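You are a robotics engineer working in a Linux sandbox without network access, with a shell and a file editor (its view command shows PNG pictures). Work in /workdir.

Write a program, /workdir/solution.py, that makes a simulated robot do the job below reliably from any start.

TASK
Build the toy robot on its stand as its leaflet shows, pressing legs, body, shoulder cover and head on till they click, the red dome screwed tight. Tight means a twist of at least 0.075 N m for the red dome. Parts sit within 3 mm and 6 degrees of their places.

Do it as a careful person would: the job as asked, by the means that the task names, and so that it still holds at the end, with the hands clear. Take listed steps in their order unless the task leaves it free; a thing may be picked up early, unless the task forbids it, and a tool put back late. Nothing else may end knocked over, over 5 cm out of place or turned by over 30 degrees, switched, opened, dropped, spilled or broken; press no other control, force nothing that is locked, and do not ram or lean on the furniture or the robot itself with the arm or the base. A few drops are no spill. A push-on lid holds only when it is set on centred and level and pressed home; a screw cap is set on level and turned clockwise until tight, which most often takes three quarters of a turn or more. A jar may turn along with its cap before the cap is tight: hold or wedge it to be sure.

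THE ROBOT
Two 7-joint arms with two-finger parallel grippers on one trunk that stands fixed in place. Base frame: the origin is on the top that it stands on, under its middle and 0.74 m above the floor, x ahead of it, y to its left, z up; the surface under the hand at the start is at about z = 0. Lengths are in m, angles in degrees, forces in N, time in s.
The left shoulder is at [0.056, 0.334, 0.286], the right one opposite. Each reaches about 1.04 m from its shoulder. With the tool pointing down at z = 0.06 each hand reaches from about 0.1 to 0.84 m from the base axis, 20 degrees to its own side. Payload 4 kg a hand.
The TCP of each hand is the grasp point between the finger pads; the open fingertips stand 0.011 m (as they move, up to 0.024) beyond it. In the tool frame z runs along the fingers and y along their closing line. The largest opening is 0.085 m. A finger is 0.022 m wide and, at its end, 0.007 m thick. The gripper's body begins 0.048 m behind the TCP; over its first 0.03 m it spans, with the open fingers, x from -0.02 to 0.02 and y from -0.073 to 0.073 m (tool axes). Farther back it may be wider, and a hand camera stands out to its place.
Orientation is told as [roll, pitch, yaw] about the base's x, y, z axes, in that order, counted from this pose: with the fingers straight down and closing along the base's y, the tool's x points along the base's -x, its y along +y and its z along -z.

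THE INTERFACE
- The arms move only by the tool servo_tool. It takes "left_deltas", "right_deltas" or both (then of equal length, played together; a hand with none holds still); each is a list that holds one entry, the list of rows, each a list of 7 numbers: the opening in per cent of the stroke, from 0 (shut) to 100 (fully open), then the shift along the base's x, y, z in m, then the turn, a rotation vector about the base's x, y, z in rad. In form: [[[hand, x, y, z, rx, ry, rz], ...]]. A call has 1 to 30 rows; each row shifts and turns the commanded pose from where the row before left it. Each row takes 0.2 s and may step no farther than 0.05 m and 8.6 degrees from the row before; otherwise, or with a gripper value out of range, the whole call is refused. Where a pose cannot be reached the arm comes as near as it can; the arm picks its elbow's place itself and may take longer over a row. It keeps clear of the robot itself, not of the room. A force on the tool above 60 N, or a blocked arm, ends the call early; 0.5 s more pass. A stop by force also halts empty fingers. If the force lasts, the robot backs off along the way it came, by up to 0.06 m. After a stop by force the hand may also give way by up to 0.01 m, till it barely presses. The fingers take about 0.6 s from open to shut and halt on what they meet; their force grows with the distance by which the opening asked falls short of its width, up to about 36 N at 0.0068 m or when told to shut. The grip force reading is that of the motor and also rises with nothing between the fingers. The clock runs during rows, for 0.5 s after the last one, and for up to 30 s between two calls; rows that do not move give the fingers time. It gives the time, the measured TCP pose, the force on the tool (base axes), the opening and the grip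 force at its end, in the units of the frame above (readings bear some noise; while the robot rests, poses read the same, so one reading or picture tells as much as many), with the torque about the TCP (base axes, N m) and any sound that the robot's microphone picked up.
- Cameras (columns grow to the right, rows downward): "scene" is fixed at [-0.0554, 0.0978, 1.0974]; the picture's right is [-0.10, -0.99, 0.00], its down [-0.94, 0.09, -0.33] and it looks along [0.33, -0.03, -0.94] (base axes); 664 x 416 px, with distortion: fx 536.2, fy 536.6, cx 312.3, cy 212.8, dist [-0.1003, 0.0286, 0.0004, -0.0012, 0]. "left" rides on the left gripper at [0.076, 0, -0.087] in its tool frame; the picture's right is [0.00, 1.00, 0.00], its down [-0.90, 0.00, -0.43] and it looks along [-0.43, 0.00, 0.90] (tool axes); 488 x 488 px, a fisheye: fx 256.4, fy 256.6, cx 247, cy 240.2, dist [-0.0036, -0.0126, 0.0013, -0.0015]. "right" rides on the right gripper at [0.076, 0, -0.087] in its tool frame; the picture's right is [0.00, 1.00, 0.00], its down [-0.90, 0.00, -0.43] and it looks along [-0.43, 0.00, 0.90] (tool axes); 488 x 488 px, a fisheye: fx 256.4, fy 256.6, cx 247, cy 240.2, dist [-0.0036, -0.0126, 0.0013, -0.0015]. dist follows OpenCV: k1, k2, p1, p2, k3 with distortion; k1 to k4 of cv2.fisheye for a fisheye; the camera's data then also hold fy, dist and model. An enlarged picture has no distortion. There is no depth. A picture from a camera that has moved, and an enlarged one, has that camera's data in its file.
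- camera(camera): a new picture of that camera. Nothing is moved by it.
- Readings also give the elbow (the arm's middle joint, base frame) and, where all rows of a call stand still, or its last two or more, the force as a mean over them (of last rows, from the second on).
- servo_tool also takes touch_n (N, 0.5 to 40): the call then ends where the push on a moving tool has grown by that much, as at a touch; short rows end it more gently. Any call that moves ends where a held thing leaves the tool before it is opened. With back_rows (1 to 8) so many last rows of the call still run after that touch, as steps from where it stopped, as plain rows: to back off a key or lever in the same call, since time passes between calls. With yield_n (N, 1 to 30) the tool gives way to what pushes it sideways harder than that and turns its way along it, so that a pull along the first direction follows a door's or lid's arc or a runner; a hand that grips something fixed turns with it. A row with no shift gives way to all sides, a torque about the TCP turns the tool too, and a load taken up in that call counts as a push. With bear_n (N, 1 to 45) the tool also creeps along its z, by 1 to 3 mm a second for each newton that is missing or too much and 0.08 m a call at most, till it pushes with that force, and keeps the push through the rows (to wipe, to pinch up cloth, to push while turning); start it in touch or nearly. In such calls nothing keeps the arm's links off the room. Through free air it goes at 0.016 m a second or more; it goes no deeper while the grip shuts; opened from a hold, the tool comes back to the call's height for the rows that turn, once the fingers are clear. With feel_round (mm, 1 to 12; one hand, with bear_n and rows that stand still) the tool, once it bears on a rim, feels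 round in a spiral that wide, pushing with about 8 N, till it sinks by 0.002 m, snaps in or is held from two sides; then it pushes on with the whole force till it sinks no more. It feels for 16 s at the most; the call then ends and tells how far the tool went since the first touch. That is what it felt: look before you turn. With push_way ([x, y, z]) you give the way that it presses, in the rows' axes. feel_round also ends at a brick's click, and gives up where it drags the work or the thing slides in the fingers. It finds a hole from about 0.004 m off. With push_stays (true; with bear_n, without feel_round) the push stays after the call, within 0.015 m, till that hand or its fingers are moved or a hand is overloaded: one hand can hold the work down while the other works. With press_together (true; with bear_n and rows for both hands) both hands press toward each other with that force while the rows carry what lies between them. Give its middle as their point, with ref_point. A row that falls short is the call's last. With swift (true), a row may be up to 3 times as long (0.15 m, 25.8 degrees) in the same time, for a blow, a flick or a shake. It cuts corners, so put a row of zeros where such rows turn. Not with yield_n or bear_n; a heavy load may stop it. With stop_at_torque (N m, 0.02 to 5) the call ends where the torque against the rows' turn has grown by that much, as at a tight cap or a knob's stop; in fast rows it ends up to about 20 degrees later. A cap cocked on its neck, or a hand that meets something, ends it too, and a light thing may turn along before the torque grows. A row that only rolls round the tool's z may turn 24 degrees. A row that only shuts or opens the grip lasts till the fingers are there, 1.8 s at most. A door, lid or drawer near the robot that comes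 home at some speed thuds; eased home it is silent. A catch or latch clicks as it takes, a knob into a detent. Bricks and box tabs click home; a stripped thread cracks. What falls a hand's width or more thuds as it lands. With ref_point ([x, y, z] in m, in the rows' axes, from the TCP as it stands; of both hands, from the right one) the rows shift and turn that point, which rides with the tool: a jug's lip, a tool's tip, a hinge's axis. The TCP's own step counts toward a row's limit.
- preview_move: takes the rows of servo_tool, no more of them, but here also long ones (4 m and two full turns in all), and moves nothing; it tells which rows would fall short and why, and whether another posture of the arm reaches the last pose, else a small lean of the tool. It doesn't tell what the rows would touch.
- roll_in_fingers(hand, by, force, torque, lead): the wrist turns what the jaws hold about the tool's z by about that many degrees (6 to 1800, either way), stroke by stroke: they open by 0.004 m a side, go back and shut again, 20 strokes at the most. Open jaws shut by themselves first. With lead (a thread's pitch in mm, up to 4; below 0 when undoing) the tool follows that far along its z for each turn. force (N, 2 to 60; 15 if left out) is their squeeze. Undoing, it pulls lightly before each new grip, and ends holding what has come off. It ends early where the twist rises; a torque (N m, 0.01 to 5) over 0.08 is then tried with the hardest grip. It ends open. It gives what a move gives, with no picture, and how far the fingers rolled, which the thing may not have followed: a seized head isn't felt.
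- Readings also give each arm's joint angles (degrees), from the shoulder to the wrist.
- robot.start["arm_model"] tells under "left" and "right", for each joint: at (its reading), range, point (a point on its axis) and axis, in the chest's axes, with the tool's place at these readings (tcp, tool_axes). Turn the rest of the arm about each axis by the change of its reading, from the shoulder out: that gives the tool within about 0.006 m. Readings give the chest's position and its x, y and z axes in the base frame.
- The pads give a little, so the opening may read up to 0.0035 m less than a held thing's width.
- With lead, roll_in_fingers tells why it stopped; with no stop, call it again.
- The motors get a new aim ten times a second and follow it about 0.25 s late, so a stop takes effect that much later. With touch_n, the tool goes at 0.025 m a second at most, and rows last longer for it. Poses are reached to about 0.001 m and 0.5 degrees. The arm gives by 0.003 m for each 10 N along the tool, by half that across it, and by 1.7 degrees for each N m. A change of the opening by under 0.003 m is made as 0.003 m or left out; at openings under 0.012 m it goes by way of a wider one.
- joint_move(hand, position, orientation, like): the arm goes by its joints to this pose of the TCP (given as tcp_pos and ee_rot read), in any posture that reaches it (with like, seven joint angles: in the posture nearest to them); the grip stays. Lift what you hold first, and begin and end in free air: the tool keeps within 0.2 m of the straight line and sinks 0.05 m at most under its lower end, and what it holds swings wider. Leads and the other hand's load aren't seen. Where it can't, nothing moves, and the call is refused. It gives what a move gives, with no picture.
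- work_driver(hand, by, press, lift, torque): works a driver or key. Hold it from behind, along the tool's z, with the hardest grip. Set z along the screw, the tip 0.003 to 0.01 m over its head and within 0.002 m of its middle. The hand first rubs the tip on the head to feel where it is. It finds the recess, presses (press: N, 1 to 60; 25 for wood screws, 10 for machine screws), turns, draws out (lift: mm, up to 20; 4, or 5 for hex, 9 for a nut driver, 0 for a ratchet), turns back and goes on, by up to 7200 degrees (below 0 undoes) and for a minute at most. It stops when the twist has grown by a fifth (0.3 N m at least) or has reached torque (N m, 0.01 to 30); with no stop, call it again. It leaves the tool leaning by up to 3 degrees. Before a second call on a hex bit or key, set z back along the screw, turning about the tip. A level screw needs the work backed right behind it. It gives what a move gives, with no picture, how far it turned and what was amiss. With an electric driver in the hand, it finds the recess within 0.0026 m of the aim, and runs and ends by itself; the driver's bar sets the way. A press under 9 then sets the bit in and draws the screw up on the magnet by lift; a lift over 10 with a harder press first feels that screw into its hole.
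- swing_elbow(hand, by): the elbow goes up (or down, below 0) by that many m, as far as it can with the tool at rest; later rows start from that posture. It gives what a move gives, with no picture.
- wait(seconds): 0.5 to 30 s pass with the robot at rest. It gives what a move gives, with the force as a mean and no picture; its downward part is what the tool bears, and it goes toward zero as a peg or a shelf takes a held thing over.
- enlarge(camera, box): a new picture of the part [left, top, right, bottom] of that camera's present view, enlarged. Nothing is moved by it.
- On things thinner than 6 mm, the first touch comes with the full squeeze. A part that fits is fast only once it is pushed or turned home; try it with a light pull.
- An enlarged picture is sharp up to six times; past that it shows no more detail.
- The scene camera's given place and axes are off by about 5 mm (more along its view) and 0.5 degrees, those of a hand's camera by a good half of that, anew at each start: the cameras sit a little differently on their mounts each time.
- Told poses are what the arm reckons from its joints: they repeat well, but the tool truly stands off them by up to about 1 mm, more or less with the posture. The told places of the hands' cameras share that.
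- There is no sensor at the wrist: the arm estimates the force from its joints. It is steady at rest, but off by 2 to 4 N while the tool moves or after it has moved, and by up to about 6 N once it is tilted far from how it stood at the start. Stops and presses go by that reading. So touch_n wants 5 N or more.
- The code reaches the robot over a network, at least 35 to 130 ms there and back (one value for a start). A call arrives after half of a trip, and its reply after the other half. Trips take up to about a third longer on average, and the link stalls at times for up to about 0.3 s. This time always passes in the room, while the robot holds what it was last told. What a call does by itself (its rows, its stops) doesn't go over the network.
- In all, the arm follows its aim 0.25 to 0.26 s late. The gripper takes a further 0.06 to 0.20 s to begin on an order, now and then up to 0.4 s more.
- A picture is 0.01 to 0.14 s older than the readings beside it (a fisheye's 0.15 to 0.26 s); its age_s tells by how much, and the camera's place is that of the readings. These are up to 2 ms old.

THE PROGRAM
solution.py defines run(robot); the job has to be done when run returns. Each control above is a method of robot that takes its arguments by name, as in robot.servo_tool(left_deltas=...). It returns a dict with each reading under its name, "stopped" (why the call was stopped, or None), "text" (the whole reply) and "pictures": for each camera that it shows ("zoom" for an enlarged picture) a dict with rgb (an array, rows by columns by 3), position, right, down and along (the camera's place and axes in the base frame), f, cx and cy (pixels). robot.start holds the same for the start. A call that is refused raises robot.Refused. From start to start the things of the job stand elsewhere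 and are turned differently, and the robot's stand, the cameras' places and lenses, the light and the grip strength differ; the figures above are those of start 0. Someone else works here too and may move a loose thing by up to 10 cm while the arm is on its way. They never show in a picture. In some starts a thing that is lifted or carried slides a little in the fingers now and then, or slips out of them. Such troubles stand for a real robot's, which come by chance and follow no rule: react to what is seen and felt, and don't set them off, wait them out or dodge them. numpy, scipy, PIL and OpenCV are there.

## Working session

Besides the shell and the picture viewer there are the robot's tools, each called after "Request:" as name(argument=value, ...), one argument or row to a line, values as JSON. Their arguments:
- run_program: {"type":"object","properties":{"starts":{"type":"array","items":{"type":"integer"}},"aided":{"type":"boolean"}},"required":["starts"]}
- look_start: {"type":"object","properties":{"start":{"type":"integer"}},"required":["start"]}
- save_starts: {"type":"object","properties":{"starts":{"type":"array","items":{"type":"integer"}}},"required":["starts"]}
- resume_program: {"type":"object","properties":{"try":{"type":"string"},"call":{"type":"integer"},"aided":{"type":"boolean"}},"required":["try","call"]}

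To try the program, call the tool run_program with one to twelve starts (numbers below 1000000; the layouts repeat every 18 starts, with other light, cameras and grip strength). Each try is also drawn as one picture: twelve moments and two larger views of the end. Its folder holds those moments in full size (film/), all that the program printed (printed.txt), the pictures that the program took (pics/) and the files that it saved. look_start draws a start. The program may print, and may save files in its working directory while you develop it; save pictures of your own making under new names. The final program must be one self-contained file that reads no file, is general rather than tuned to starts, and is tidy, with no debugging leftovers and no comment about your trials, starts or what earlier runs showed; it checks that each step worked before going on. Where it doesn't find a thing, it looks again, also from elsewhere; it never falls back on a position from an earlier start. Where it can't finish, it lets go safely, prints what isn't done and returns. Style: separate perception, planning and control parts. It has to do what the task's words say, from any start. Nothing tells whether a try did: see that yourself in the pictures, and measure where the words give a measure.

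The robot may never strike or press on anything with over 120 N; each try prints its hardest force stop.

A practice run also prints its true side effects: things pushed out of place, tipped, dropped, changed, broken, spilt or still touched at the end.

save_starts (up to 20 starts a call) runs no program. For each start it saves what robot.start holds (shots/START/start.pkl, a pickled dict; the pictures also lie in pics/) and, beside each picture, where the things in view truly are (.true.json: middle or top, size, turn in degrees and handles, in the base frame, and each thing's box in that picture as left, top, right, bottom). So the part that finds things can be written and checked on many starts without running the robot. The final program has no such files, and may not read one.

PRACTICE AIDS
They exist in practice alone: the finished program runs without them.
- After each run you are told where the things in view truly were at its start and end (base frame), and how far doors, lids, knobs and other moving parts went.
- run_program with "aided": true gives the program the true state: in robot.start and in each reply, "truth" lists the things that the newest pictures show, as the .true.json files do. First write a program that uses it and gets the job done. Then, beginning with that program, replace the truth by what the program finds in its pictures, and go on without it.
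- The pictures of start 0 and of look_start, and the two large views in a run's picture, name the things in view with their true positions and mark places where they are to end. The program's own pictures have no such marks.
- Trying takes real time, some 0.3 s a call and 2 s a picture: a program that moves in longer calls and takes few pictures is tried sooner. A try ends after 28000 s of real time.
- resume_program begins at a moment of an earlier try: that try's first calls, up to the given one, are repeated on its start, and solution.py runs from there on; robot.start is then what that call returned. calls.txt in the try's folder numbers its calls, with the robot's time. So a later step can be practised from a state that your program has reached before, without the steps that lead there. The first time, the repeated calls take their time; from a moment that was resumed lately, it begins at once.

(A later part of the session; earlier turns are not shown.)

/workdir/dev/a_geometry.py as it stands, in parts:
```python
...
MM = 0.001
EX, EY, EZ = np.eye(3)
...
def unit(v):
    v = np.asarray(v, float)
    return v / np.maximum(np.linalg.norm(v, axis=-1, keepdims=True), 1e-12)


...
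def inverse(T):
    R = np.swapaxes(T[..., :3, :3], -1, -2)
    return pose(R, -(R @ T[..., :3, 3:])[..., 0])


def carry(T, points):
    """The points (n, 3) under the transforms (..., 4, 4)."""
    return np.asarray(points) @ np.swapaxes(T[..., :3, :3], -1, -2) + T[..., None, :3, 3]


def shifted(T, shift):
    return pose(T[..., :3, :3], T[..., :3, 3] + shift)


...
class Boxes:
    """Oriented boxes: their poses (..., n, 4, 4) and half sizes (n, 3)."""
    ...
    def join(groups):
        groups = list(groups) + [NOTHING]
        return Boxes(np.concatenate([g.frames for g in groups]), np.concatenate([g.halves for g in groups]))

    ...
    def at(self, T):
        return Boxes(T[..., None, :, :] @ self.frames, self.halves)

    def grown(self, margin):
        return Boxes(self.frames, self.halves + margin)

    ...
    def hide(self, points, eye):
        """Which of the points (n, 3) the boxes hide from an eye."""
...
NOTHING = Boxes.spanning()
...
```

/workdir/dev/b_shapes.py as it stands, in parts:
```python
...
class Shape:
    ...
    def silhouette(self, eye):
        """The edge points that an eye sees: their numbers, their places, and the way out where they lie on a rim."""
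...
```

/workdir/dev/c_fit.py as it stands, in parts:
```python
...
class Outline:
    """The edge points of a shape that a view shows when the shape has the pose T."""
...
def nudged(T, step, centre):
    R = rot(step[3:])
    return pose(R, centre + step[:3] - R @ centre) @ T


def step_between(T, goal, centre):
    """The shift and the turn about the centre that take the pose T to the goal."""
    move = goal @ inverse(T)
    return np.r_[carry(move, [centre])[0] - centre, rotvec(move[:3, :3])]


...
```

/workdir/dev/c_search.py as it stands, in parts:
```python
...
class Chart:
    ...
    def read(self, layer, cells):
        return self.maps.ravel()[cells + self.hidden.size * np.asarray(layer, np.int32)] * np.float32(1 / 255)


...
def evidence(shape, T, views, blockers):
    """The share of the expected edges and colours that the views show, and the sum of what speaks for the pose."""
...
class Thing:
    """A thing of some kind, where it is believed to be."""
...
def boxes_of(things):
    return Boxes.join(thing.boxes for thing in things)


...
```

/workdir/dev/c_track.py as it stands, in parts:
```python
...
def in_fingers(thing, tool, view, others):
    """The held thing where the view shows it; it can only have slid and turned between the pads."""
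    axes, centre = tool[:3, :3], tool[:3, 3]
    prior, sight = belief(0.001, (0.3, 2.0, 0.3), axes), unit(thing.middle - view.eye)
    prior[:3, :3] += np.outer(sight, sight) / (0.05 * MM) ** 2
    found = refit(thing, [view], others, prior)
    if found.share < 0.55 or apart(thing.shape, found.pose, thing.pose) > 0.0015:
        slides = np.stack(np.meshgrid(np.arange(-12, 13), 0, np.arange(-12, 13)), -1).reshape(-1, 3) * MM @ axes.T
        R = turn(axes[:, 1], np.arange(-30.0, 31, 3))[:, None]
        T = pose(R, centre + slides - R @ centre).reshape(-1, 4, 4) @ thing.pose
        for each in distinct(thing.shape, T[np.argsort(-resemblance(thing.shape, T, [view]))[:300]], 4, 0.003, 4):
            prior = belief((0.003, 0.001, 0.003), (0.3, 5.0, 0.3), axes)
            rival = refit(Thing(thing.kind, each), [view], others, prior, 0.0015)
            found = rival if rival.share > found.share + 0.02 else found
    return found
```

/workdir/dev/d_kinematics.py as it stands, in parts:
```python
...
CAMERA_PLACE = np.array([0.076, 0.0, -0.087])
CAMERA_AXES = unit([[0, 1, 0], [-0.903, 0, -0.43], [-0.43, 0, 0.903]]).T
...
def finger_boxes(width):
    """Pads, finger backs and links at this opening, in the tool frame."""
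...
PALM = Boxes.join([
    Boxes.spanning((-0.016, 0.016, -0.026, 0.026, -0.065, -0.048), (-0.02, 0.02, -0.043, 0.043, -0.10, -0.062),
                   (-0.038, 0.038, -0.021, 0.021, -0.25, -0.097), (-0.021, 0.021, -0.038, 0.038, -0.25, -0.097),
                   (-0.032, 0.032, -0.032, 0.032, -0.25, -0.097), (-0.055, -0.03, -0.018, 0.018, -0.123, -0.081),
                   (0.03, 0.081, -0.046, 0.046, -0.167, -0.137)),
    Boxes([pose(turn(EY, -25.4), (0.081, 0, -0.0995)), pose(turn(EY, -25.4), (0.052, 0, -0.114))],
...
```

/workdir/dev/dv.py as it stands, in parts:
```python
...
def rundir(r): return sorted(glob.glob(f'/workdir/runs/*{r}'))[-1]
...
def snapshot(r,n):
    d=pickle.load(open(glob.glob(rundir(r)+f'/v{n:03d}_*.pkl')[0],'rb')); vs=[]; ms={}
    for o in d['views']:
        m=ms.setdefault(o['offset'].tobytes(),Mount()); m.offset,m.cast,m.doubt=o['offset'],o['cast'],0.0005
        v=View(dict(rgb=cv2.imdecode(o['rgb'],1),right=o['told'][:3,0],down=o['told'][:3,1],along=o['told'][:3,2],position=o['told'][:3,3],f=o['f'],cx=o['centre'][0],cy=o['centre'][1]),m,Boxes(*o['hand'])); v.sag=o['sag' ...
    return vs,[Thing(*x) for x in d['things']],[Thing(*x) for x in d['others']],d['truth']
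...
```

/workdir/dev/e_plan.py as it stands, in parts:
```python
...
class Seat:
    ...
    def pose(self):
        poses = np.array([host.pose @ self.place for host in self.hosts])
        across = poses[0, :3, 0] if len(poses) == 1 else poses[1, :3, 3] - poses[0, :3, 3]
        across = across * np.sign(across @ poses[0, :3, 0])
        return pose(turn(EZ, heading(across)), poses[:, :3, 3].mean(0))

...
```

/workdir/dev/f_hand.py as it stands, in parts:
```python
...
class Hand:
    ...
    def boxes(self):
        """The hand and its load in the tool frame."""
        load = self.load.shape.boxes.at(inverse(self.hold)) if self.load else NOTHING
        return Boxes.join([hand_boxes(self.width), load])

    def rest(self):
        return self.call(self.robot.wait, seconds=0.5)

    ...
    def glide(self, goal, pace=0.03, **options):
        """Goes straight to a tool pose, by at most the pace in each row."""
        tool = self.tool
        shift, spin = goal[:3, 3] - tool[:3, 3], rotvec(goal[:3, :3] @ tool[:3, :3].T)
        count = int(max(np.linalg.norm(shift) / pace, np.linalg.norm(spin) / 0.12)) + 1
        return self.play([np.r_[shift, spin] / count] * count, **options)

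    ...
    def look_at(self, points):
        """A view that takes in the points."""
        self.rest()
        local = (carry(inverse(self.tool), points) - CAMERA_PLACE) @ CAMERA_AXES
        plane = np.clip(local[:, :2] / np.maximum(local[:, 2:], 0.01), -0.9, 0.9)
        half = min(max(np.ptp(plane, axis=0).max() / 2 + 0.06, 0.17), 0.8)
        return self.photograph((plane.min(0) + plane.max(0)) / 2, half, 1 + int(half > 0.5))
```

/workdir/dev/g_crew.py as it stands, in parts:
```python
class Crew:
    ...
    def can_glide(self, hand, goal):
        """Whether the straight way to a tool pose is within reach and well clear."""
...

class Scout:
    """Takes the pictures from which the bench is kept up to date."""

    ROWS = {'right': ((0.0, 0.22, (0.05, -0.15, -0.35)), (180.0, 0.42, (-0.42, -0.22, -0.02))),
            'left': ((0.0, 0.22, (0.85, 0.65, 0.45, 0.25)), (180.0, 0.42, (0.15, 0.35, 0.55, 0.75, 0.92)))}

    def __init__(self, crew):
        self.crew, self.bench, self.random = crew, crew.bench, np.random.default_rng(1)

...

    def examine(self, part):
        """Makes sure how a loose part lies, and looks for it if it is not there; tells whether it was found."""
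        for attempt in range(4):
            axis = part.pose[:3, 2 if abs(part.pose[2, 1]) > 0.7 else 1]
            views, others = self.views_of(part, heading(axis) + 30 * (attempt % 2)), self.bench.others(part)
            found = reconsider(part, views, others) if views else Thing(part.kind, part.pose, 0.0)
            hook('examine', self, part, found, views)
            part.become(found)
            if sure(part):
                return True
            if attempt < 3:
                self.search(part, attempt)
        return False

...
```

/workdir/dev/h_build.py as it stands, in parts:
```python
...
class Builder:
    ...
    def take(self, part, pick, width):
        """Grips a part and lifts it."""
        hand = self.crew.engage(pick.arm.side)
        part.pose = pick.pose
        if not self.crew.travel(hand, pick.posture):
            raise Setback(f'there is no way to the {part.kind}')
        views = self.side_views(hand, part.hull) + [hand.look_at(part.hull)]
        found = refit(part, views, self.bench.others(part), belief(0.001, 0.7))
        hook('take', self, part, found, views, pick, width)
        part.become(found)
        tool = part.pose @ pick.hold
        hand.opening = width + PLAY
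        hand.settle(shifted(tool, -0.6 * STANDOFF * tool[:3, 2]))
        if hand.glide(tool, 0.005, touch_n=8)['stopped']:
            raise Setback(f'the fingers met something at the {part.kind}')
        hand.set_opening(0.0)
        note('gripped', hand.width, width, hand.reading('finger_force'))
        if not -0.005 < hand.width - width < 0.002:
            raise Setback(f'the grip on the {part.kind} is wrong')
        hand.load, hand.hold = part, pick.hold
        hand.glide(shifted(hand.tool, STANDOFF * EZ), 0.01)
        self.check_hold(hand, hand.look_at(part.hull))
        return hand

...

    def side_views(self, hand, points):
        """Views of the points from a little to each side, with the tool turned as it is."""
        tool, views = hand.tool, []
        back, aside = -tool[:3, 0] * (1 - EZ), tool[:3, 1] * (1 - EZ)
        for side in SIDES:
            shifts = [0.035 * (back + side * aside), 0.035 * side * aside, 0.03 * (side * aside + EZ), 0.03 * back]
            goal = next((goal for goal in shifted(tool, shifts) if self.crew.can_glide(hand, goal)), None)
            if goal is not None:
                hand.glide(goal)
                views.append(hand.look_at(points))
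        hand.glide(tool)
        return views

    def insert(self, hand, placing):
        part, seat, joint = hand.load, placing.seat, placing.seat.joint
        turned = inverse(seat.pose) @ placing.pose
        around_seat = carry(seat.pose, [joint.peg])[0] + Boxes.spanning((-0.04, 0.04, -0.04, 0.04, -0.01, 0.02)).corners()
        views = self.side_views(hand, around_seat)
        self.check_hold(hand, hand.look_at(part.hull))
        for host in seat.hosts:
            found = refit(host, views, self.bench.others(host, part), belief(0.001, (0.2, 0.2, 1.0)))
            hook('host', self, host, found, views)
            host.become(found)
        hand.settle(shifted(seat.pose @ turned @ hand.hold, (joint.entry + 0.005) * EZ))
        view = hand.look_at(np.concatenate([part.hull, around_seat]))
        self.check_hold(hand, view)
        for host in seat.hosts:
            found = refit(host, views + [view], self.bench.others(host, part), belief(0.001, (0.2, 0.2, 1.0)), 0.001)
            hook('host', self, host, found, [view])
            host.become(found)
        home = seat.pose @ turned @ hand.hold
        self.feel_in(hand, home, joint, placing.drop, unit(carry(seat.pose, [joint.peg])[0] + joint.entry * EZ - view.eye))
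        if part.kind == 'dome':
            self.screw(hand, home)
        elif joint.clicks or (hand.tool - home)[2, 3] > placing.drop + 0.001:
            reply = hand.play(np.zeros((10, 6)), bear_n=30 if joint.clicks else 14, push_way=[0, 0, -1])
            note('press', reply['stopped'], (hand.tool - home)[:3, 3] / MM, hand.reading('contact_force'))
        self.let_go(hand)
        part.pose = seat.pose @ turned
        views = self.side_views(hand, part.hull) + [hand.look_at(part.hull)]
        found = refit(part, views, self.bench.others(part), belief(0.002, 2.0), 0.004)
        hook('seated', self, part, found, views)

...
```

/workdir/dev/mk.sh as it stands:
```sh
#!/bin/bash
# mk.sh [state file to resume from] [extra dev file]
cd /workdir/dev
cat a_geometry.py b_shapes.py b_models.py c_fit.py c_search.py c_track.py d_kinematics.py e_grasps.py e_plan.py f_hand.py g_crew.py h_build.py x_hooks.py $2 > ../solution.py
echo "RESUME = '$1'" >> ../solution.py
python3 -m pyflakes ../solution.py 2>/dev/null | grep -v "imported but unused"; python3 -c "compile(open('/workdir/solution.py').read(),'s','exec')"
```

```bash
cd /workdir/dev; cat > lg.sh <<'E'
#!/bin/bash
# lg.sh RUN [from] [to]
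sed 's/stopped in row[^[]*/STOP /; s/truth-est/T/; s/  */ /g' /workdir/runs/*$1/printed.txt | cut -c1-170 | sed -n "${2:-1},${3:-9999}p"
E
chmod +x lg.sh; ./lg.sh 014_start0 1 22; python3 dv.py 014_start0 111,112,113,114,115,100,101,102 4 400
```

```text
[834 0s] ===== arm cpu 0
[842 1153s] examine arm 97 2 [-0.68 1.59 0.2 ] [0.05 0.42 0.09] share 0.61 T [-0.32 -0.96 -0.03] tilt 91 yaw 111.0
[856 1183s] take arm 98 3 [ 0.21 -1.57 -0.03] [-0.19 -0.27 -0.08] share 0.70 T [-0.53 0.61 -0. ] tilt 91 yaw 111.0 right tilt 16 w 12
[861 1190s] gripped 0.012 0.012 35.8
[864 1193s] hold arm 99 [-0.32 -0.03 -0.3 ] [ 0.05 0.17 -0.05] share 0.54 T [ 0.23 0.32 -0.64] tilt 91 yaw 110.0
[866 1198s] placing table [430.75 149.21 12.37] drop 0 tilt 14
[868 1199s] hold arm 100 [0.02 0.01 0.02] [ 0.02 0.36 -0.02] share 0.51 T [-0.33 0.17 -0.53] tilt 91 yaw 150.0
[872 1204s] put down None [0.19 0.15 1.43] [-0.2 1.8 5.1]
[882 1226s] examine arm 101 2 [-0.38 -0.24 -0.26] [ 0.39 -1.38 -0.22] share 0.56 T [ 0.07 0.48 -0.17] tilt 92 yaw 150.0
[897 1260s] take arm 102 3 [-0.3 -0.33 0.73] [0.44 0.94 0.1 ] share 0.60 T [ 0.36 0.81 -0.9 ] tilt 92 yaw 150.0 left tilt 62 w 34
[902 1267s] gripped 0.0339 0.034 35.7
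[905 1271s] hold arm 103 [0.49 0.72 0.27] [-0.27 -0.62 0.29] share 0.60 T [ 0.48 1.24 -0.78] tilt 92 yaw 149.0
[908 1288s] placing post board [ 421.85 -256.06 17.4 ] drop 0 tilt 30
[914 1292s] hold arm 104 [-0.54 0.72 -0.23] [-0.05 0.85 0.05] share 0.59 T [ 0.57 -0.56 -0.66] tilt 0 yaw -87.0
[914 1292s] host post board 105 1 [-0.08 0.97 -0.25] [0.22 0.39 0.16] share 0.63
[919 1296s] hold arm 106 [0.47 0.03 0.25] [ 0.04 -0.23 0.02] share 0.59 T [ 0.45 -0.61 -0.31] tilt 1 yaw -87.0
[919 1296s] host post board 107 1 [-0.28 -0.11 0.89] [0.15 0.1 0.05] share 0.62
[923 1300s] probe 0 0 True [ 0.02 -0.85 14.15] entry 14.0 sight [ 0.85 0.09 -0.51] [ 1.1 -0.2 0.1]
[927 1307s] probe 0.8 0 False [ 0.22 -0.25 1.05] entry 14.0 sight [ 0.85 0.09 -0.51] [ 1.4 -0.1 5.1]
[928 1310s] press None [ 0.12 -0.65 0.95] [-0.5 1.5 13.9]
[939 1319s] seated arm 108 3 [ 1.07 -0.15 -0.14] [0.99 0.58 0.72] share 0.65 T [-0.25 -1.13 0.45] tilt 1 yaw -86.0
[947 1330s] examine arm 109 2 [ 0.68 -0.47 0.49] [0.88 0.03 0.62] share 0.66 T [ 0.15 -0.81 -0.18] tilt 1 yaw -86.0
```

View /workdir/pics/m.png

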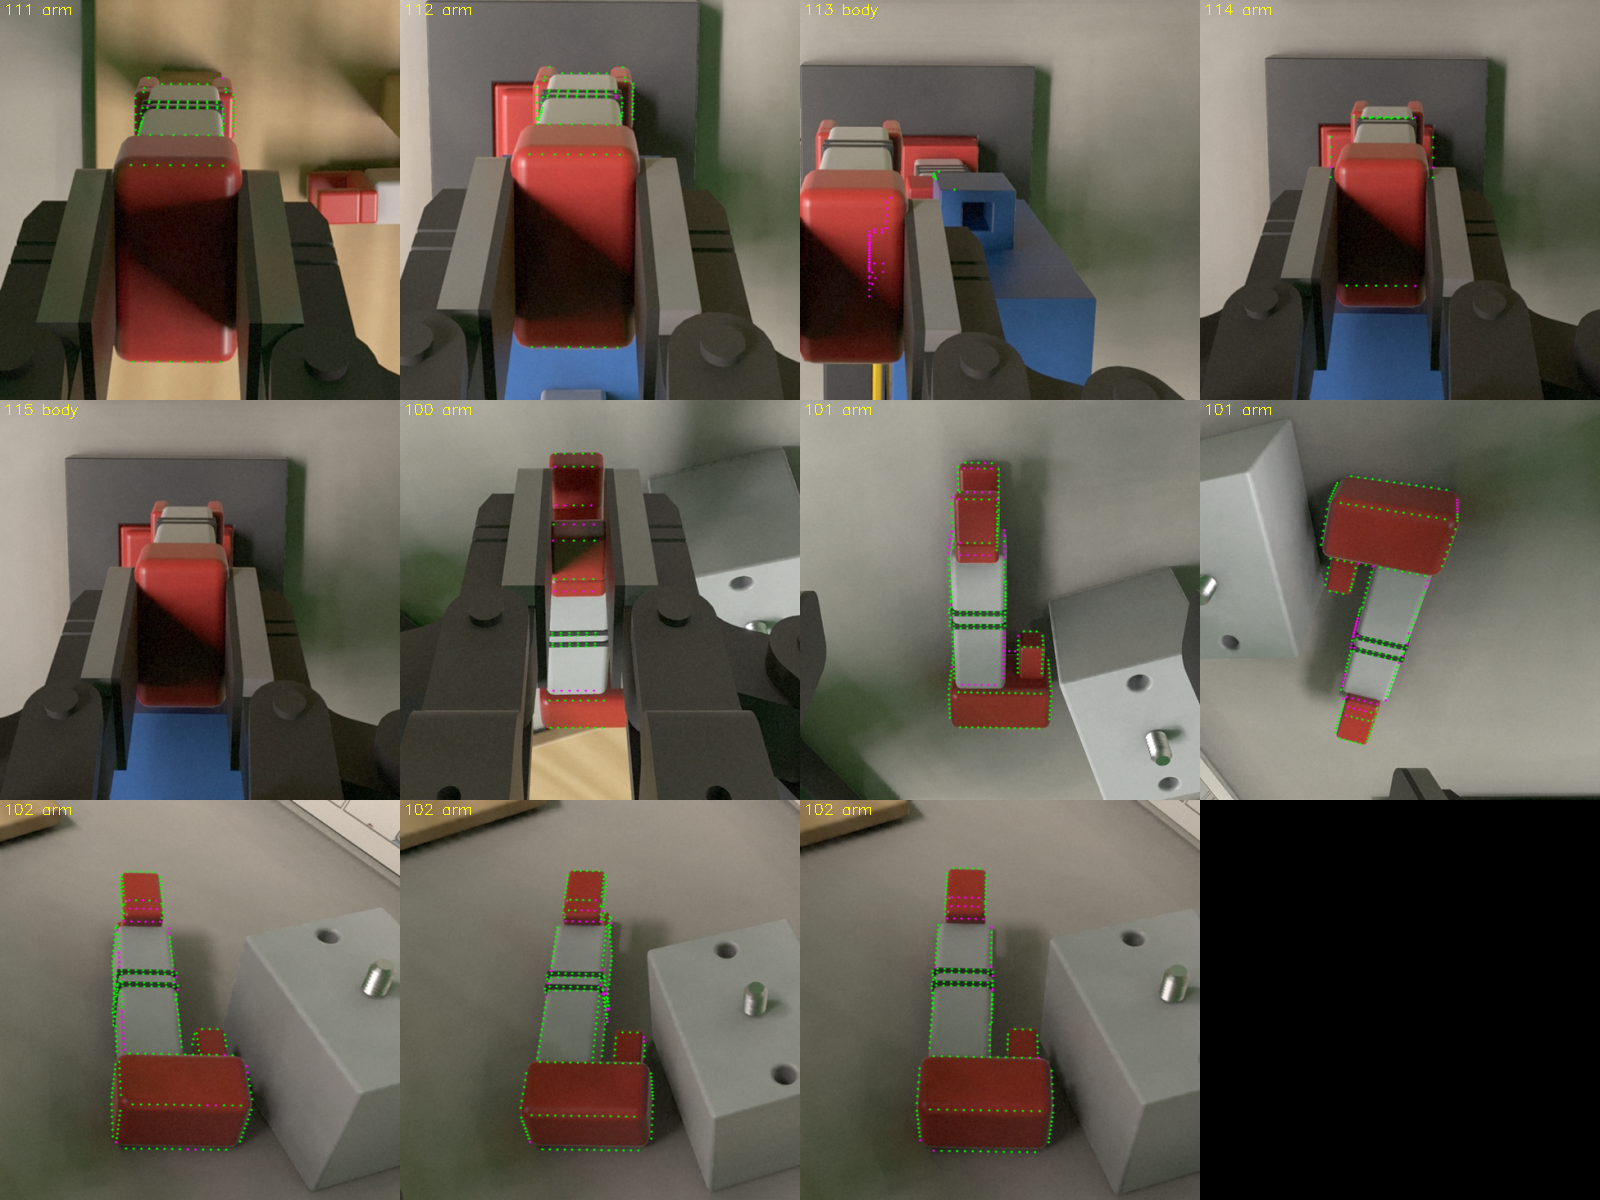

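```bash
cd /workdir/dev; grep -n "^def \|^class \|^[A-Z_]* =" c_search.py | cut -c1-150; sed -n '/^def resemblance/,/^def boxes_of/p' c_search.py | head -150
```

```text
8:SURE = {'battery': 0.38, 'antenna': 0.33, 'dome': 0.35}
11:def ramp(value, low, high):
15:def colour_maps(rgb):
35:def disc(radius):
39:def cloth_map(colours, millimetre):
51:class Chart:
96:def cells_of(view, points):
102:class Sketches:
132:def resemblance(shape, T, views, detail=1.0, most=4):
156:def jiggled(shape, T, shift, degrees, random, level=False):
165:def anneal(shape, T, rate, random, level, rounds=10, tries=20):
177:def apart(shape, T, others):
186:def distinct(shape, T, count, gap, crowd):
199:def lookalikes(shape, T):
208:def evidence(shape, T, views, blockers):
227:class Thing:
249:def boxes_of(things):
253:def lattice(low, high, pitch):
259:def top_heights(points, fixed):
266:def tinted(views, points, colour):
275:def busy(views, points, radius, known, past_cloths):
288:def plates_of(things):
293:def solids_of(things):
298:def cores_of(things):
303:def level_guesses(kind, views, low, high, random):
311:def upright_guesses(views, low, high, others, effort):
319:def loose_guesses(kind, views, low, high, others, random, effort):
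338:def resting(kind):
343:def best_fits(kind, T, views, others, random, count, chains, rivals=()):
377:def seek(kind, views, low, high, others, random, count=1):
392:def calibrate(things, views, spreads):
423:def find_boards(views, random):
437:def find_cloths(views, low, high, things):
def resemblance(shape, T, views, detail=1.0, most=4):
    """How well the shape at each of the poses agrees with the edges and colours in its nearest views."""
    sketches, centres = sketches_of(shape), carry(T, [shape.middle])[:, 0]
    distances = np.array([np.where(cells_of(view, centres)[1], np.linalg.norm(centres - view.eye, axis=1), np.inf)
                          for view in views])
    used = np.isfinite(distances) & (distances <= np.sort(distances, 0)[min(most, len(views)) - 1])
    edges, patches = int(detail * Sketches.EDGES), int(detail * Sketches.PATCHES)
    total = np.zeros(len(T))
    for view, chosen in zip(views, used):
        for rows in np.array_split(np.nonzero(chosen)[0], chosen.sum() // 2000 + 1):
            seen = np.float32(inverse(view.camera) @ T[rows])
            R, p = np.ascontiguousarray(seen[:, :3, :3].transpose(0, 2, 1)), seen[:, None, :3, 3]
            aspect = ((-(R * p).sum(2) - np.float32(shape.middle)) @ sketches.ways).argmax(1)
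            points, tangents = sketches.places[aspect, :edges] @ R + p, sketches.tangents[aspect, :edges] @ R
            plane = points[..., :2] / points[..., 2:]
            along = tangents[..., :2] - plane * tangents[..., 2:]
            bearing = np.rint(np.arctan2(along[..., 1], along[..., 0]) * (BEARINGS / np.pi)).astype(np.int32) % BEARINGS
            points = sketches.patches[aspect, :patches] @ R + p
            colours = view.chart.read(BEARINGS + sketches.colours[aspect, :patches],
                                      view.chart.cells(points[..., :2] / points[..., 2:]))
            total[rows] += view.chart.read(bearing, view.chart.cells(plane)).mean(1) * (0.25 + 0.75 * colours.mean(1))
    return (total + 0.1) / (used.sum(0) + 0.5)


def jiggled(shape, T, shift, degrees, random, level=False):
    """The poses, each shifted and turned about the shape's middle at random; level ones stay level."""
    centres = carry(T, [shape.middle])[..., 0, :]
    size = random.uniform(0.15, 1.3, centres.shape[:-1] + (2,))
    R = rot(random.normal(size=centres.shape) * np.radians(degrees) * size[..., :1] * (EZ if level else 1))
    moved = centres + random.normal(size=centres.shape) * shift * size[..., 1:] * (1 - EZ if level else 1)
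    return pose(R, moved - (R @ centres[..., None])[..., 0]) @ T


def anneal(shape, T, rate, random, level, rounds=10, tries=20):
    """Lets each pose climb to the best rating near it; gives the poses and ratings, the best first."""
    rows = np.arange(len(T))
    for shift in np.geomspace(0.004, 0.0009, rounds):
        trials = np.repeat(T[:, None], tries, 1)
        trials[:, 1:] = jiggled(shape, trials[:, 1:], shift, np.degrees(2.4 * shift / shape.size), random, level)
        ratings = rate(trials.reshape(-1, 4, 4)).reshape(len(T), tries)
        T, best = trials[rows, ratings.argmax(1)], ratings.max(1)
    order = np.argsort(-best)
    return T[order], best[order]


def apart(shape, T, others):
    """How far the shape at the pose T is from lying as at each of the other poses (m)."""
    probes = np.array([shape.low, shape.high, (shape.low[0], shape.high[1], shape.high[2])])
    if not shape.turns:
        probes = probes * EZ
    mine = carry(T @ shape.likenesses(360), probes)
    return np.linalg.norm(carry(others, probes)[..., None, :, :] - mine, axis=-1).max(-1).min(-1)


def distinct(shape, T, count, gap, crowd):
    """The first poses that differ by the gap, with at most a crowd of them on one spot."""
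    centres, kept = carry(T, [shape.middle])[:, 0], []
    left = np.ones(len(T), bool)
    while left.any() and len(kept) < count:
        kept.append(left.argmax())
        near = np.linalg.norm(centres - centres[kept[-1]], axis=1) < 0.35 * shape.size
        if near[kept].sum() < crowd:
            near[near] = apart(shape, T[kept[-1]], T[near]) < gap
        left &= ~near
    return T[kept]


def lookalikes(shape, T):
    """The poses in which the shape's main piece fills about the same room."""
    main = shape.pieces[0]
    pivot = shape.middle if main.circular else main.centre
    turns = Rotation.create_group('O').as_matrix()
    turns = turns[(np.abs(np.log(np.abs(turns) @ main.half / main.half)) < 0.15).all(1)]
    return distinct(shape, T @ pose(turns, pivot - turns @ pivot), 8, 0.003, 8)


def evidence(shape, T, views, blockers):
    """The share of the expected edges and colours that the views show, and the sum of what speaks for the pose."""
    found = expected = coloured = faces = 0.0
    for view in views:
        outline = Outline(shape, T, view, blockers)
        if len(outline) > 3:
            found += outline.match(view.mount.doubt)[1] @ outline.weight
            expected += outline.weight.sum()
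            index, square = shape.facing(carry(inverse(T), [view.eye])[0])
            if len(index):
                points = carry(T, shape.patches['place'][index])
                cells, shown = cells_of(view, points)
                square = square * (shown & ~view.blocked(points, blockers))
                coloured += view.chart.read(BEARINGS + shape.patches['colour'][index], cells) @ square
                faces += square.sum()
    share = found / (expected + 8) * (0.25 + 0.75 * (coloured + 0.5) / (faces + 0.5))
    return share, (found - 0.3 * expected - 2.0 * (faces - coloured)) * shape.step


class Thing:
    """A thing of some kind, where it is believed to be."""

    def __init__(self, kind, T, share=1.0):
        self.kind, self.shape, self.pose, self.share = kind, SHAPES[kind], T, share

    @property
    def boxes(self):
        return self.shape.boxes.at(self.pose)

    @property
    def middle(self):
        return carry(self.pose, [self.shape.middle])[0]

    @property
    def hull(self):
        return carry(self.pose, self.shape.hull)

    def become(self, found):
        self.pose, self.share = found.pose, found.share


def boxes_of(things):
```

```bash
cd /workdir/dev; cat > t_hold.py <<'E'
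exec(open('/workdir/dev/dv.py').read())
def toolof(v): return v.told@inverse(pose(CAMERA_AXES,CAMERA_PLACE))
def holds(r):
    prev=None
    for f in sorted(glob.glob(rundir(r)+'/v*.pkl')):
        n=int(f.split('/v')[-1][:3]); tag=f.split('_')[-1][:-4]
        if tag=='take': prev=None
        if tag=='hold':
            vs,ts,os_,_=snapshot(r,n); tool=toolof(vs[0])
            if prev is not None: yield n,vs[0],Thing(ts[0].kind,tool@prev),os_,tool
            else: prev=inverse(tool)@ts[0].pose
rng=np.random.default_rng(0)
for r in sys.argv[1:]:
    for n,v,t,os_,tool in holds(r):
        ax=tool[:3,:3]; B=boxes_of(os_)
        def show(f): s=step_between(t.pose,f.pose,tool[:3,3]); return f'{(s[:3]@ax*1000).round(1)} {np.degrees(s[3:]@ax)[1]:5.1f} s{f.share:.2f} w{evidence(f.shape,f.pose,[v],B)[1]*1000:4.0f}'
        f=in_fingers(t,tool,v,os_)
        out=f'{n} {t.kind:6s} n{len(Outline(t.shape,t.pose,v,B)):3d} '+show(f)
        for k in range(2):
            slid=Thing(t.kind,nudged(t.pose,np.r_[ax@(rng.normal(size=3)*[3,0,3]*MM),ax[:,1]*np.radians(rng.normal()*6)],tool[:3,3]))
            out+=' | '+show(in_fingers(slid,tool,v,os_))
        print(out.replace('  ',' '),flush=True)
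E
python3 t_hold.py 012_start0 014_start0 2>&1 | cut -c1-150
```

```text
30 leg  n120 [ 0.4 -0.1 0.2] -0.9 s0.65 w 86 | [-0.4 -0.1 1.1] -0.9 s0.66 w 89 | [-1.6 -0.  3. ] -1.6 s0.68 w 93
34 leg  n127 [-0.1 0.1 0. ]  0.2 s0.72 w 113 | [-1.3 0.1 -0.6]  2.5 s0.67 w 88 | [-2.  0.  4.6] 20.1 s0.64 w 70
36 leg  n127 [-0.1 0.1 -0. ]  0.0 s0.61 w 84 | [-0.9 0.1 1.6]  5.8 s0.64 w 64 | [-0.  0. -1.8]  2.0 s0.59 w 78
42 hip  n164 [ 0. -0.1 0. ] -0.1 s0.62 w 75 | [-0.9 -0.1 1.6] -0.9 s0.68 w 95 | [-0.9 -0.1 1.6] -0.9 s0.68 w 95
45 hip  n163 [-0.1 -0.1 0. ]  0.0 s0.59 w 67 | [-0.9 -0.1 1.5] -0.8 s0.66 w 86 | [-0.8 -0.1 1.2] -0.5 s0.65 w 84
52 body  n 61 [ 0.1 -0.2 0.1]  0.0 s0.64 w 53 | [ 0.8 -0.2 -0.4]  2.0 s0.65 w 57 | [ 0.1 -0.2 -0.4]  1.1 s0.54 w 40
54 body  n 61 [ 0.1 -0.2 0.1] -0.0 s0.61 w 50 | [ 0.1 -0.2 0.1] -0.0 s0.61 w 50 | [ 1.4 0.1 -1.8] -0.1 s0.61 w 47
60 battery n 73 [ 0.1 -0.  0. ] -0.1 s0.62 w 35 | [-1.1 -0.1 1.2]  0.5 s0.63 w 37 | [-0.4 -0.1 0.5]  0.1 s0.62 w 36
62 battery n 77 [-0.1 -0.1 0. ]  0.3 s0.56 w 29 | [-1.8 -0.1 1.9]  1.2 s0.56 w 29 | [-1.2 -0.1 1.2]  0.9 s0.56 w 29
68 battery n 77 [-0. 0. 0.]  0.1 s0.67 w 44 | [-0.5 0.  0.6]  0.3 s0.67 w 44 | [ 0. 0. -0.]  0.1 s0.67 w 44
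70 battery n 73 [-0.1 -0.  0.1]  0.3 s0.55 w 28 | [-0.5 -0.  0.7]  0.4 s0.55 w 27 | [-1.8 -0.  1.2]  3.4 s0.54 w 25
76 panel n 54 [ 0.2 -0.  0.1] -0.2 s0.78 w 64 | [ 0.2 -0.  0.1] -0.2 s0.78 w 64 | [-0.2 -0.  0.1]  0.7 s0.77 w 65
78 panel n 54 [-0.1 0.  0. ]  0.4 s0.80 w 67 | [-0.1 -0.  0.2]  0.2 s0.81 w 68 | [-0.1 -0.  0.2]  0.2 s0.81 w 68
84 panel n114 [ 0. -0.  0.1]  0.2 s0.65 w 27 | [-1.1 -0.1 1.2]  1.0 s0.67 w 34 | [-1.2 -0.1 1.2]  1.0 s0.67 w 31
86 panel n 77 [-0.4 -0.1 0.3]  1.1 s0.43 w -70 | [-2.4 -0.2 2.9]  0.5 s0.43 w -68 | [-1.3 -0.1 1.3]  1.0 s0.44 w -66
92 cover n151 [-0.  0. -0.1]  0.3 s0.60 w 78 | [ 0.7 -0. -1.1]  0.5 s0.62 w 84 | [ 0.5 -0. -0.9]  0.6 s0.63 w 88
94 cover n151 [ 0. -0. -0.]  0.5 s0.57 w 63 | [ 0.6 -0. -1. ]  0.8 s0.62 w 84 | [ 0.5 -0. -0.7]  0.7 s0.62 w 81
100 arm  n 81 [-0.1 0.1 -0.1]  0.2 s0.51 w 35 | [ 2.4 -0. -8.7]  7.8 s0.31 w -7 | [-2.4 0.1 -2.3]  6.6 s0.32 w -8
104 arm  n173 [-0.2 0. -0.1]  0.1 s0.68 w 125 | [-0.4 -0.1 0.4] -0.2 s0.69 w 129 | [-0.6 -0.1 0.4]  0.2 s0.69 w 129
108 arm  n129 [-0.  0.2 0. ]  0.2 s0.52 w 57 | [0.2 0.1 1. ] -1.0 s0.58 w 70 | [ 2.1 0. -2.9] -17.5 s0.44 w  1
112 arm  n133 [-0.1 -0.2 0.1]  0.6 s0.60 w 80 | [ 0.9 -0.1 -1.5]  1.3 s0.59 w 77 | [ 3.8 -0.2 -0.5] -6.1 s0.37 w  7
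116 arm  n152 [-0.4 0.1 -0.2]  0.5 s0.66 w 105 | [3.9 0. 2.5]  0.4 s0.25 w -27 | [1.1 0.2 0.6] -1.4 s0.50 w 59
120 arm  n137 [ 0. -0.1 0. ] -0.0 s0.59 w 75 | [ 2.7 -0.3 -7. ]  5.0 s0.48 w 50 | [-0.8 -0.2 1.7] -1.0 s0.59 w 74
100 arm  n 81 [-0.1 -0. -0.2]  0.3 s0.52 w 36 | [-2.7 0.1 -2.7]  8.1 s0.29 w -19 | [10.7 -0.  4.2]  0.7 s0.21 w -71
104 arm  n202 [-0.4 0.2 0.1]  0.5 s0.58 w 94 | [-1.8 0.1 1.8]  1.1 s0.62 w 110 | [-1.8 0.1 1.8]  1.1 s0.62 w 110
106 arm  n202 [-0.4 0.3 0.2]  0.6 s0.60 w 103 | [-1.9 0.2 1.9]  1.2 s0.63 w 115 | [-1.9 0.2 1.9]  1.2 s0.63 w 115
112 arm  n100 [-0. -0.1 0. ]  0.1 s0.59 w 55 | [ 0. -0.1 -0.1]  0.0 s0.60 w 56 | [ 0.2 -0.1 -0.3]  0.1 s0.60 w 57
114 arm  n102 [-0.2 -0.2 -0.1]  0.2 s0.45 w 14 | [13.3 0.1 -3.2] -10.3 s0.46 w  1 | [-0. -0.1 -0.4]  0.2 s0.45 w 15
```

```bash
cd /workdir/dev; python3 - <<'E'
p='c_track.py'; s=open(p).read()
s=s.replace("found = rival if rival.share > found.share + 0.02 else found","found = rival if rival.share > found.share + 0.1 else found")
open(p,'w').write(s)
p='g_crew.py'; s=open(p).read()
s=s.replace('''    def examine(self, part):''','''    def side_views(self, hand, things, focus):
        """Two views of the things round a focus, from near the hand's place and with the tool turned as it is."""
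        tool, others = hand.tool, boxes_of(self.bench.others(hand.load, *things)).grown(-0.6 * MM)
        goals = shifted(tool, NEARBY)
        eyes = carry(goals, [CAMERA_PLACE])[:, 0]
        counts = [edges_shown(things, focus, goal, Boxes.join([hand.mask.at(goal), others])) for goal in goals]
        worth, sights = np.sqrt(counts) / (1 + 3 * np.linalg.norm(NEARBY, axis=1)), unit(focus - eyes)
        pairs = np.triu(np.outer(worth, worth) * np.minimum(np.linalg.norm(sights[:, None] - sights, axis=2), 0.55))
        reachable = functools.cache(lambda k: self.crew.can_glide(hand, goals[k]))
        ranked = zip(*np.unravel_index(np.argsort(-pairs, axis=None), pairs.shape))
        corners = np.concatenate([thing.hull for thing in things])
        corners, views = np.clip(corners, focus - 0.045, focus + 0.045), []
        for k in next((pair for pair in ranked if all(map(reachable, pair))), ()):
            hand.glide(goals[k])
            views.append(hand.look_at(corners))
            hand.glide(tool)
        return views

    def examine(self, part):''')
s=s.replace('''class Scout:''','''NEARBY = MM * np.array(list(itertools.product(range(-70, 71, 35), range(-70, 71, 35), (0, 40))))


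def edges_shown(things, focus, tool, blockers):
    """How many edge points of the things near the focus the camera sees from a tool pose."""
    eye = carry(tool, [CAMERA_PLACE])[0]
    points = np.concatenate([carry(thing.pose, thing.shape.silhouette(carry(inverse(thing.pose), [eye])[0])[1])
                             for thing in things])
    local = (points - eye) @ tool[:3, :3] @ CAMERA_AXES
    points = points[(np.abs(points - focus).max(1) < 0.05) & (np.abs(local[:, :2]).max(1) < 0.75 * local[:, 2])]
    return (~blockers.hide(points, eye)).sum() if len(points) else 0


class Scout:''')
open(p,'w').write(s)
p='f_hand.py'; s=open(p).read()
s=s.replace('''    def rest(self):''','''    @property
    def mask(self):
        """What stands in the camera's way, in the tool frame."""
        load = self.load.shape.boxes.at(inverse(self.hold)) if self.load else NOTHING
        return Boxes.join([Boxes.join([finger_boxes(self.width), PALM[:2]]).grown(1.5 * MM), load])

    def rest(self):''')
open(p,'w').write(s)
p='h_build.py'; s=open(p).read()
a=s.index("    def side_views"); b=s.index("    def insert")
s=s[:a]+s[b:]
s=s.replace("self.side_views(hand, part.hull)","self.scout.side_views(hand, [part], part.middle)")
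s=s.replace("self.side_views(hand, around_seat)","self.scout.side_views(hand, seat.hosts, carry(seat.pose, [joint.peg])[0] + joint.entry * EZ)")
open(p,'w').write(s)
E
grep -n "def hide" -A14 a_geometry.py; grep -n "" ../runs/014_start0/calls.txt | sed -n '938,950p' | cut -c1-150; ls ../runs/014_start0/*.pkl | grep state; ./mk.sh /workdir/runs/012_start0/state_834.pkl
```

```text
128:    def hide(self, points, eye):
129-        """Which of the points (n, 3) the boxes hide from an eye."""
130-        middle = points.mean(0)
131-        reach = np.linalg.norm(points - middle, axis=1).max()
132-        near = self[self.distances(np.linspace(middle, eye, 25)).min(0) < reach + 0.01]
133-        R, p = near.frames[:, :3, :3], near.frames[:, :3, 3]
134-        axes, shape = R.transpose(1, 0, 2).reshape(3, -1), (len(points),) + p.shape
135-        starts = (points @ axes).reshape(shape) - np.einsum('ni,nij->nj', p, R)
136-        return crossed(starts, ((eye - points) @ axes).reshape(shape), near.halves).any(1)
137-
138-    def gap(self, fixed, limit=0.02):
139-        """The least distance from the fixed boxes for each placing of these, counted up to the limit."""
140-        count, radii = len(self.halves), np.linalg.norm(self.halves, axis=1) + limit
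141-        placings = self.frames.reshape(-1, count, 4, 4)
142-        least = np.full(len(placings), float(limit))
938:938 1319.3 s wait
939:939 1319.3 s enlarge
940:940 1321.2 s servo_tool
941:941 1322.8 s joint_move
942:942 1323.8 s wait
943:943 1323.9 s enlarge
944:944 1325.4 s joint_move
945:945 1329.3 s joint_move
946:946 1330.3 s wait
947:947 1330.4 s enlarge
948:948 1334.5 s joint_move
949:949 1335.6 s servo_tool
950:950 1336.7 s wait
../runs/014_start0/state_834.pkl
```

Request:
resume_program(
  try="012_start0",
  call=834,
  aided=true,
)

```text
start 0: the program ran to its end; ended at 1668 s after 353 calls; force stops 0; side effects: none; picture: runs/015_start0/film.png
truly, at the start (base frame, m): robot stand middle [0.259, 0.104, 0.009], turned -91.0 degrees; robot foot middle [0.194, 0.225, 0.018], turned -91.0 degrees; robot foot middle [0.305, 0.355, 0.021], turned 111.0 degrees; robot hip block middle [0.389, 0.227, 0.023], turned -87.0 degrees; green battery middle [0.464, 0.215, 0.025], turned -154.0 degrees; green battery middle [0.212, 0.322, 0.034], turned 119.0 degrees; robot chest panel middle [0.251, 0.517, 0.009], turned -172.0 degrees; robot arm middle [0.33, -0.204, 0.02], turned -85.0 degrees; robot arm middle [0.433, -0.328, 0.013], turned 111.0 degrees; robot collar middle [0.187, -0.258, 0.005], turned -131.0 degrees; robot antenna middle [0.418, -0.087, 0.037], turned -87.0 degrees; robot antenna middle [0.387, -0.159, 0.037], turned -87.0 degrees; robot leg middle [0.287, 0.299, 0.02], turned 11.0 degrees; robot leg middle [0.335, 0.5, 0.012], turned 62.0 degrees; robot body middle [0.453, 0.392, 0.03], turned -108.0 degrees; robot shoulder cover middle [0.189, -0.034, 0.025], turned -88.0 degrees
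truly, at the end (base frame, m): robot stand middle [0.259, 0.104, 0.009], turned -91.0 degrees; robot foot middle [0.26, 0.129, 0.024], turned -91.0 degrees; robot foot middle [0.259, 0.078, 0.024], turned -91.0 degrees; robot hip block middle [0.268, 0.103, 0.09], turned -92.0 degrees; robot chest panel middle [0.233, 0.104, 0.129], turned -92.0 degrees; robot arm middle [0.266, 0.049, 0.117], turned -92.0 degrees; robot arm middle [0.27, 0.157, 0.117], turned 88.0 degrees; robot collar middle [0.187, -0.258, 0.005], turned -131.0 degrees; robot antenna middle [0.418, -0.087, 0.037], turned -87.0 degrees; robot antenna middle [0.386, -0.159, 0.037], turned -87.0 degrees; robot leg middle [0.268, 0.129, 0.056], turned -1.0 degrees; robot leg middle [0.267, 0.078, 0.056], turned -2.0 degrees; robot body middle [0.265, 0.103, 0.129], turned -92.0 degrees; robot shoulder cover middle [0.268, 0.103, 0.177], turned -92.0 degrees; robot head middle [0.447, 0.065, 0.024], turned 84.0 degrees; red dome middle [0.271, -0.292, 0.021], turned -95.0 degrees
35] [ 0.18 -0.29 -0.03] share 0.57 truth-est [ 0.61 -0.93 -1.17] tilt 1 yaw 94.0
[1089 1532s] host post board 125 2 [-0.18  0.87 -0.04] [ 0.11 -0.04 -0.11] share 0.57
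[1094 1536s] hold arm 126 [-0.18 -0.11 -0.08] [0.11 0.1  0.05] share 0.55 truth-est [ 0.42 -1.04 -1.63] tilt 0 yaw 93.0
[1094 1536s] host post board 127 1 [-0.04 -0.07  0.01] [-0.01 -0.03  0.04] share 0.57
[1098 1544s] probe 0 0 True [ 0.25 -0.9   1.12] entry 14.0 sight [ 0.85 -0.04 -0.53] [2.1 0.3 2.1]
[1099 1546s] press None [ 0.25 -1.    0.92] [-1.   5.  14.3]
[1111 1557s] seated arm 128 3 [ 1.03 -1.22 -0.21] [-0.73  0.49 -0.49] share 0.62 truth-est [ 0.38 -0.81 -0.19] tilt 1 yaw 94.0
[1119 1568s] examine arm 129 2 [ 1.17 -1.45 -0.24] [-0.57  0.08  1.08] share 0.61 truth-est [ 0.24 -0.58 -0.16] tilt 1 yaw 94.0
[1130 1588s] take arm 130 3 [0.02 0.16 0.58] [-0.2  -0.42 -0.81] share 0.61 truth-est [ 0.22 -0.73 -0.75] tilt 1 yaw 94.0 left tilt 1 w 21
[1135 1594s] gripped 0.02 0.021 36.1
[1138 1597s] hold arm 131 [-0.88  0.43 -0.49] [ 0.31 -0.66 -0.02] share 0.54 truth-est [-0.34 -0.23 -1.35] tilt 1 yaw 94.0
[1139 1608s] placing body [266.61  41.24  72.69] drop 0 tilt 1
[1149 1616s] hold arm 132 [-0.82 -0.67 -0.47] [-0.1   0.65 -0.13] share 0.60 truth-est [-0.26 -0.24 -1.6 ] tilt 1 yaw -91.0
[1149 1616s] host body 133 2 [-0.15  0.2   0.01] [-0.13 -0.06 -0.14] share 0.59 truth-est [-0.12 -0.63 -0.77] tilt 0 yaw -92.0
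[1154 1620s] hold arm 134 [ 0.06 -0.12  0.04] [-0.27 -0.19 -0.1 ] share 0.59 truth-est [ 0.1  -0.37 -1.75] tilt 1 yaw -91.0
[1154 1620s] host body 135 1 [ 0.01 -0.   -0.08] [-0.07 -0.03 -0.02] share 0.47 truth-est [-0.13 -0.63 -0.69] tilt 0 yaw -92.0
[1158 1627s] probe 0 0 True [-0.31 -0.3   0.77] entry 14.0 sight [ 0.02  0.57 -0.82] [2.3 0.3 1.4]
[1170 1638s] seated arm 136 3 [-0.68  1.45  0.12] [ 2.96 -0.22 -0.22] share 0.64 truth-est [ 0.09 -0.69 -0.96] tilt 3 yaw -92.0
[1170 1638s] ===== collar cpu 32
[1179 1654s] examine collar 137 2 [ 0.1   0.96 -0.16] [-36.74 175.41   2.49] share 0.61 truth-est [ 0.29  0.01 -0.02] tilt 0 yaw -131.0
[1180 1662s] REFUSED [ 47.  32.   0.  66. -18.  92. -60.] [  78.   51.   -0.   66.    0.   63. -104.]
[1180 1662s] REFUSED [ 47.  32.   0.  66. -18.  92. -60.] [  78.   51.   -0.   66.    0.   63. -104.]
[1182 1666s] REFUSED [ 60.  45.  18.  46. -16.  85. -91.] [  78.   51.   -0.   66.    0.   63. -104.]
[1183 1667s] REFUSED [ 64.  48.  17.  42. -12.  79. -82.] [  78.   51.   -0.   66.    0.   63. -104.]
Not finished: there is no way to the collar
```

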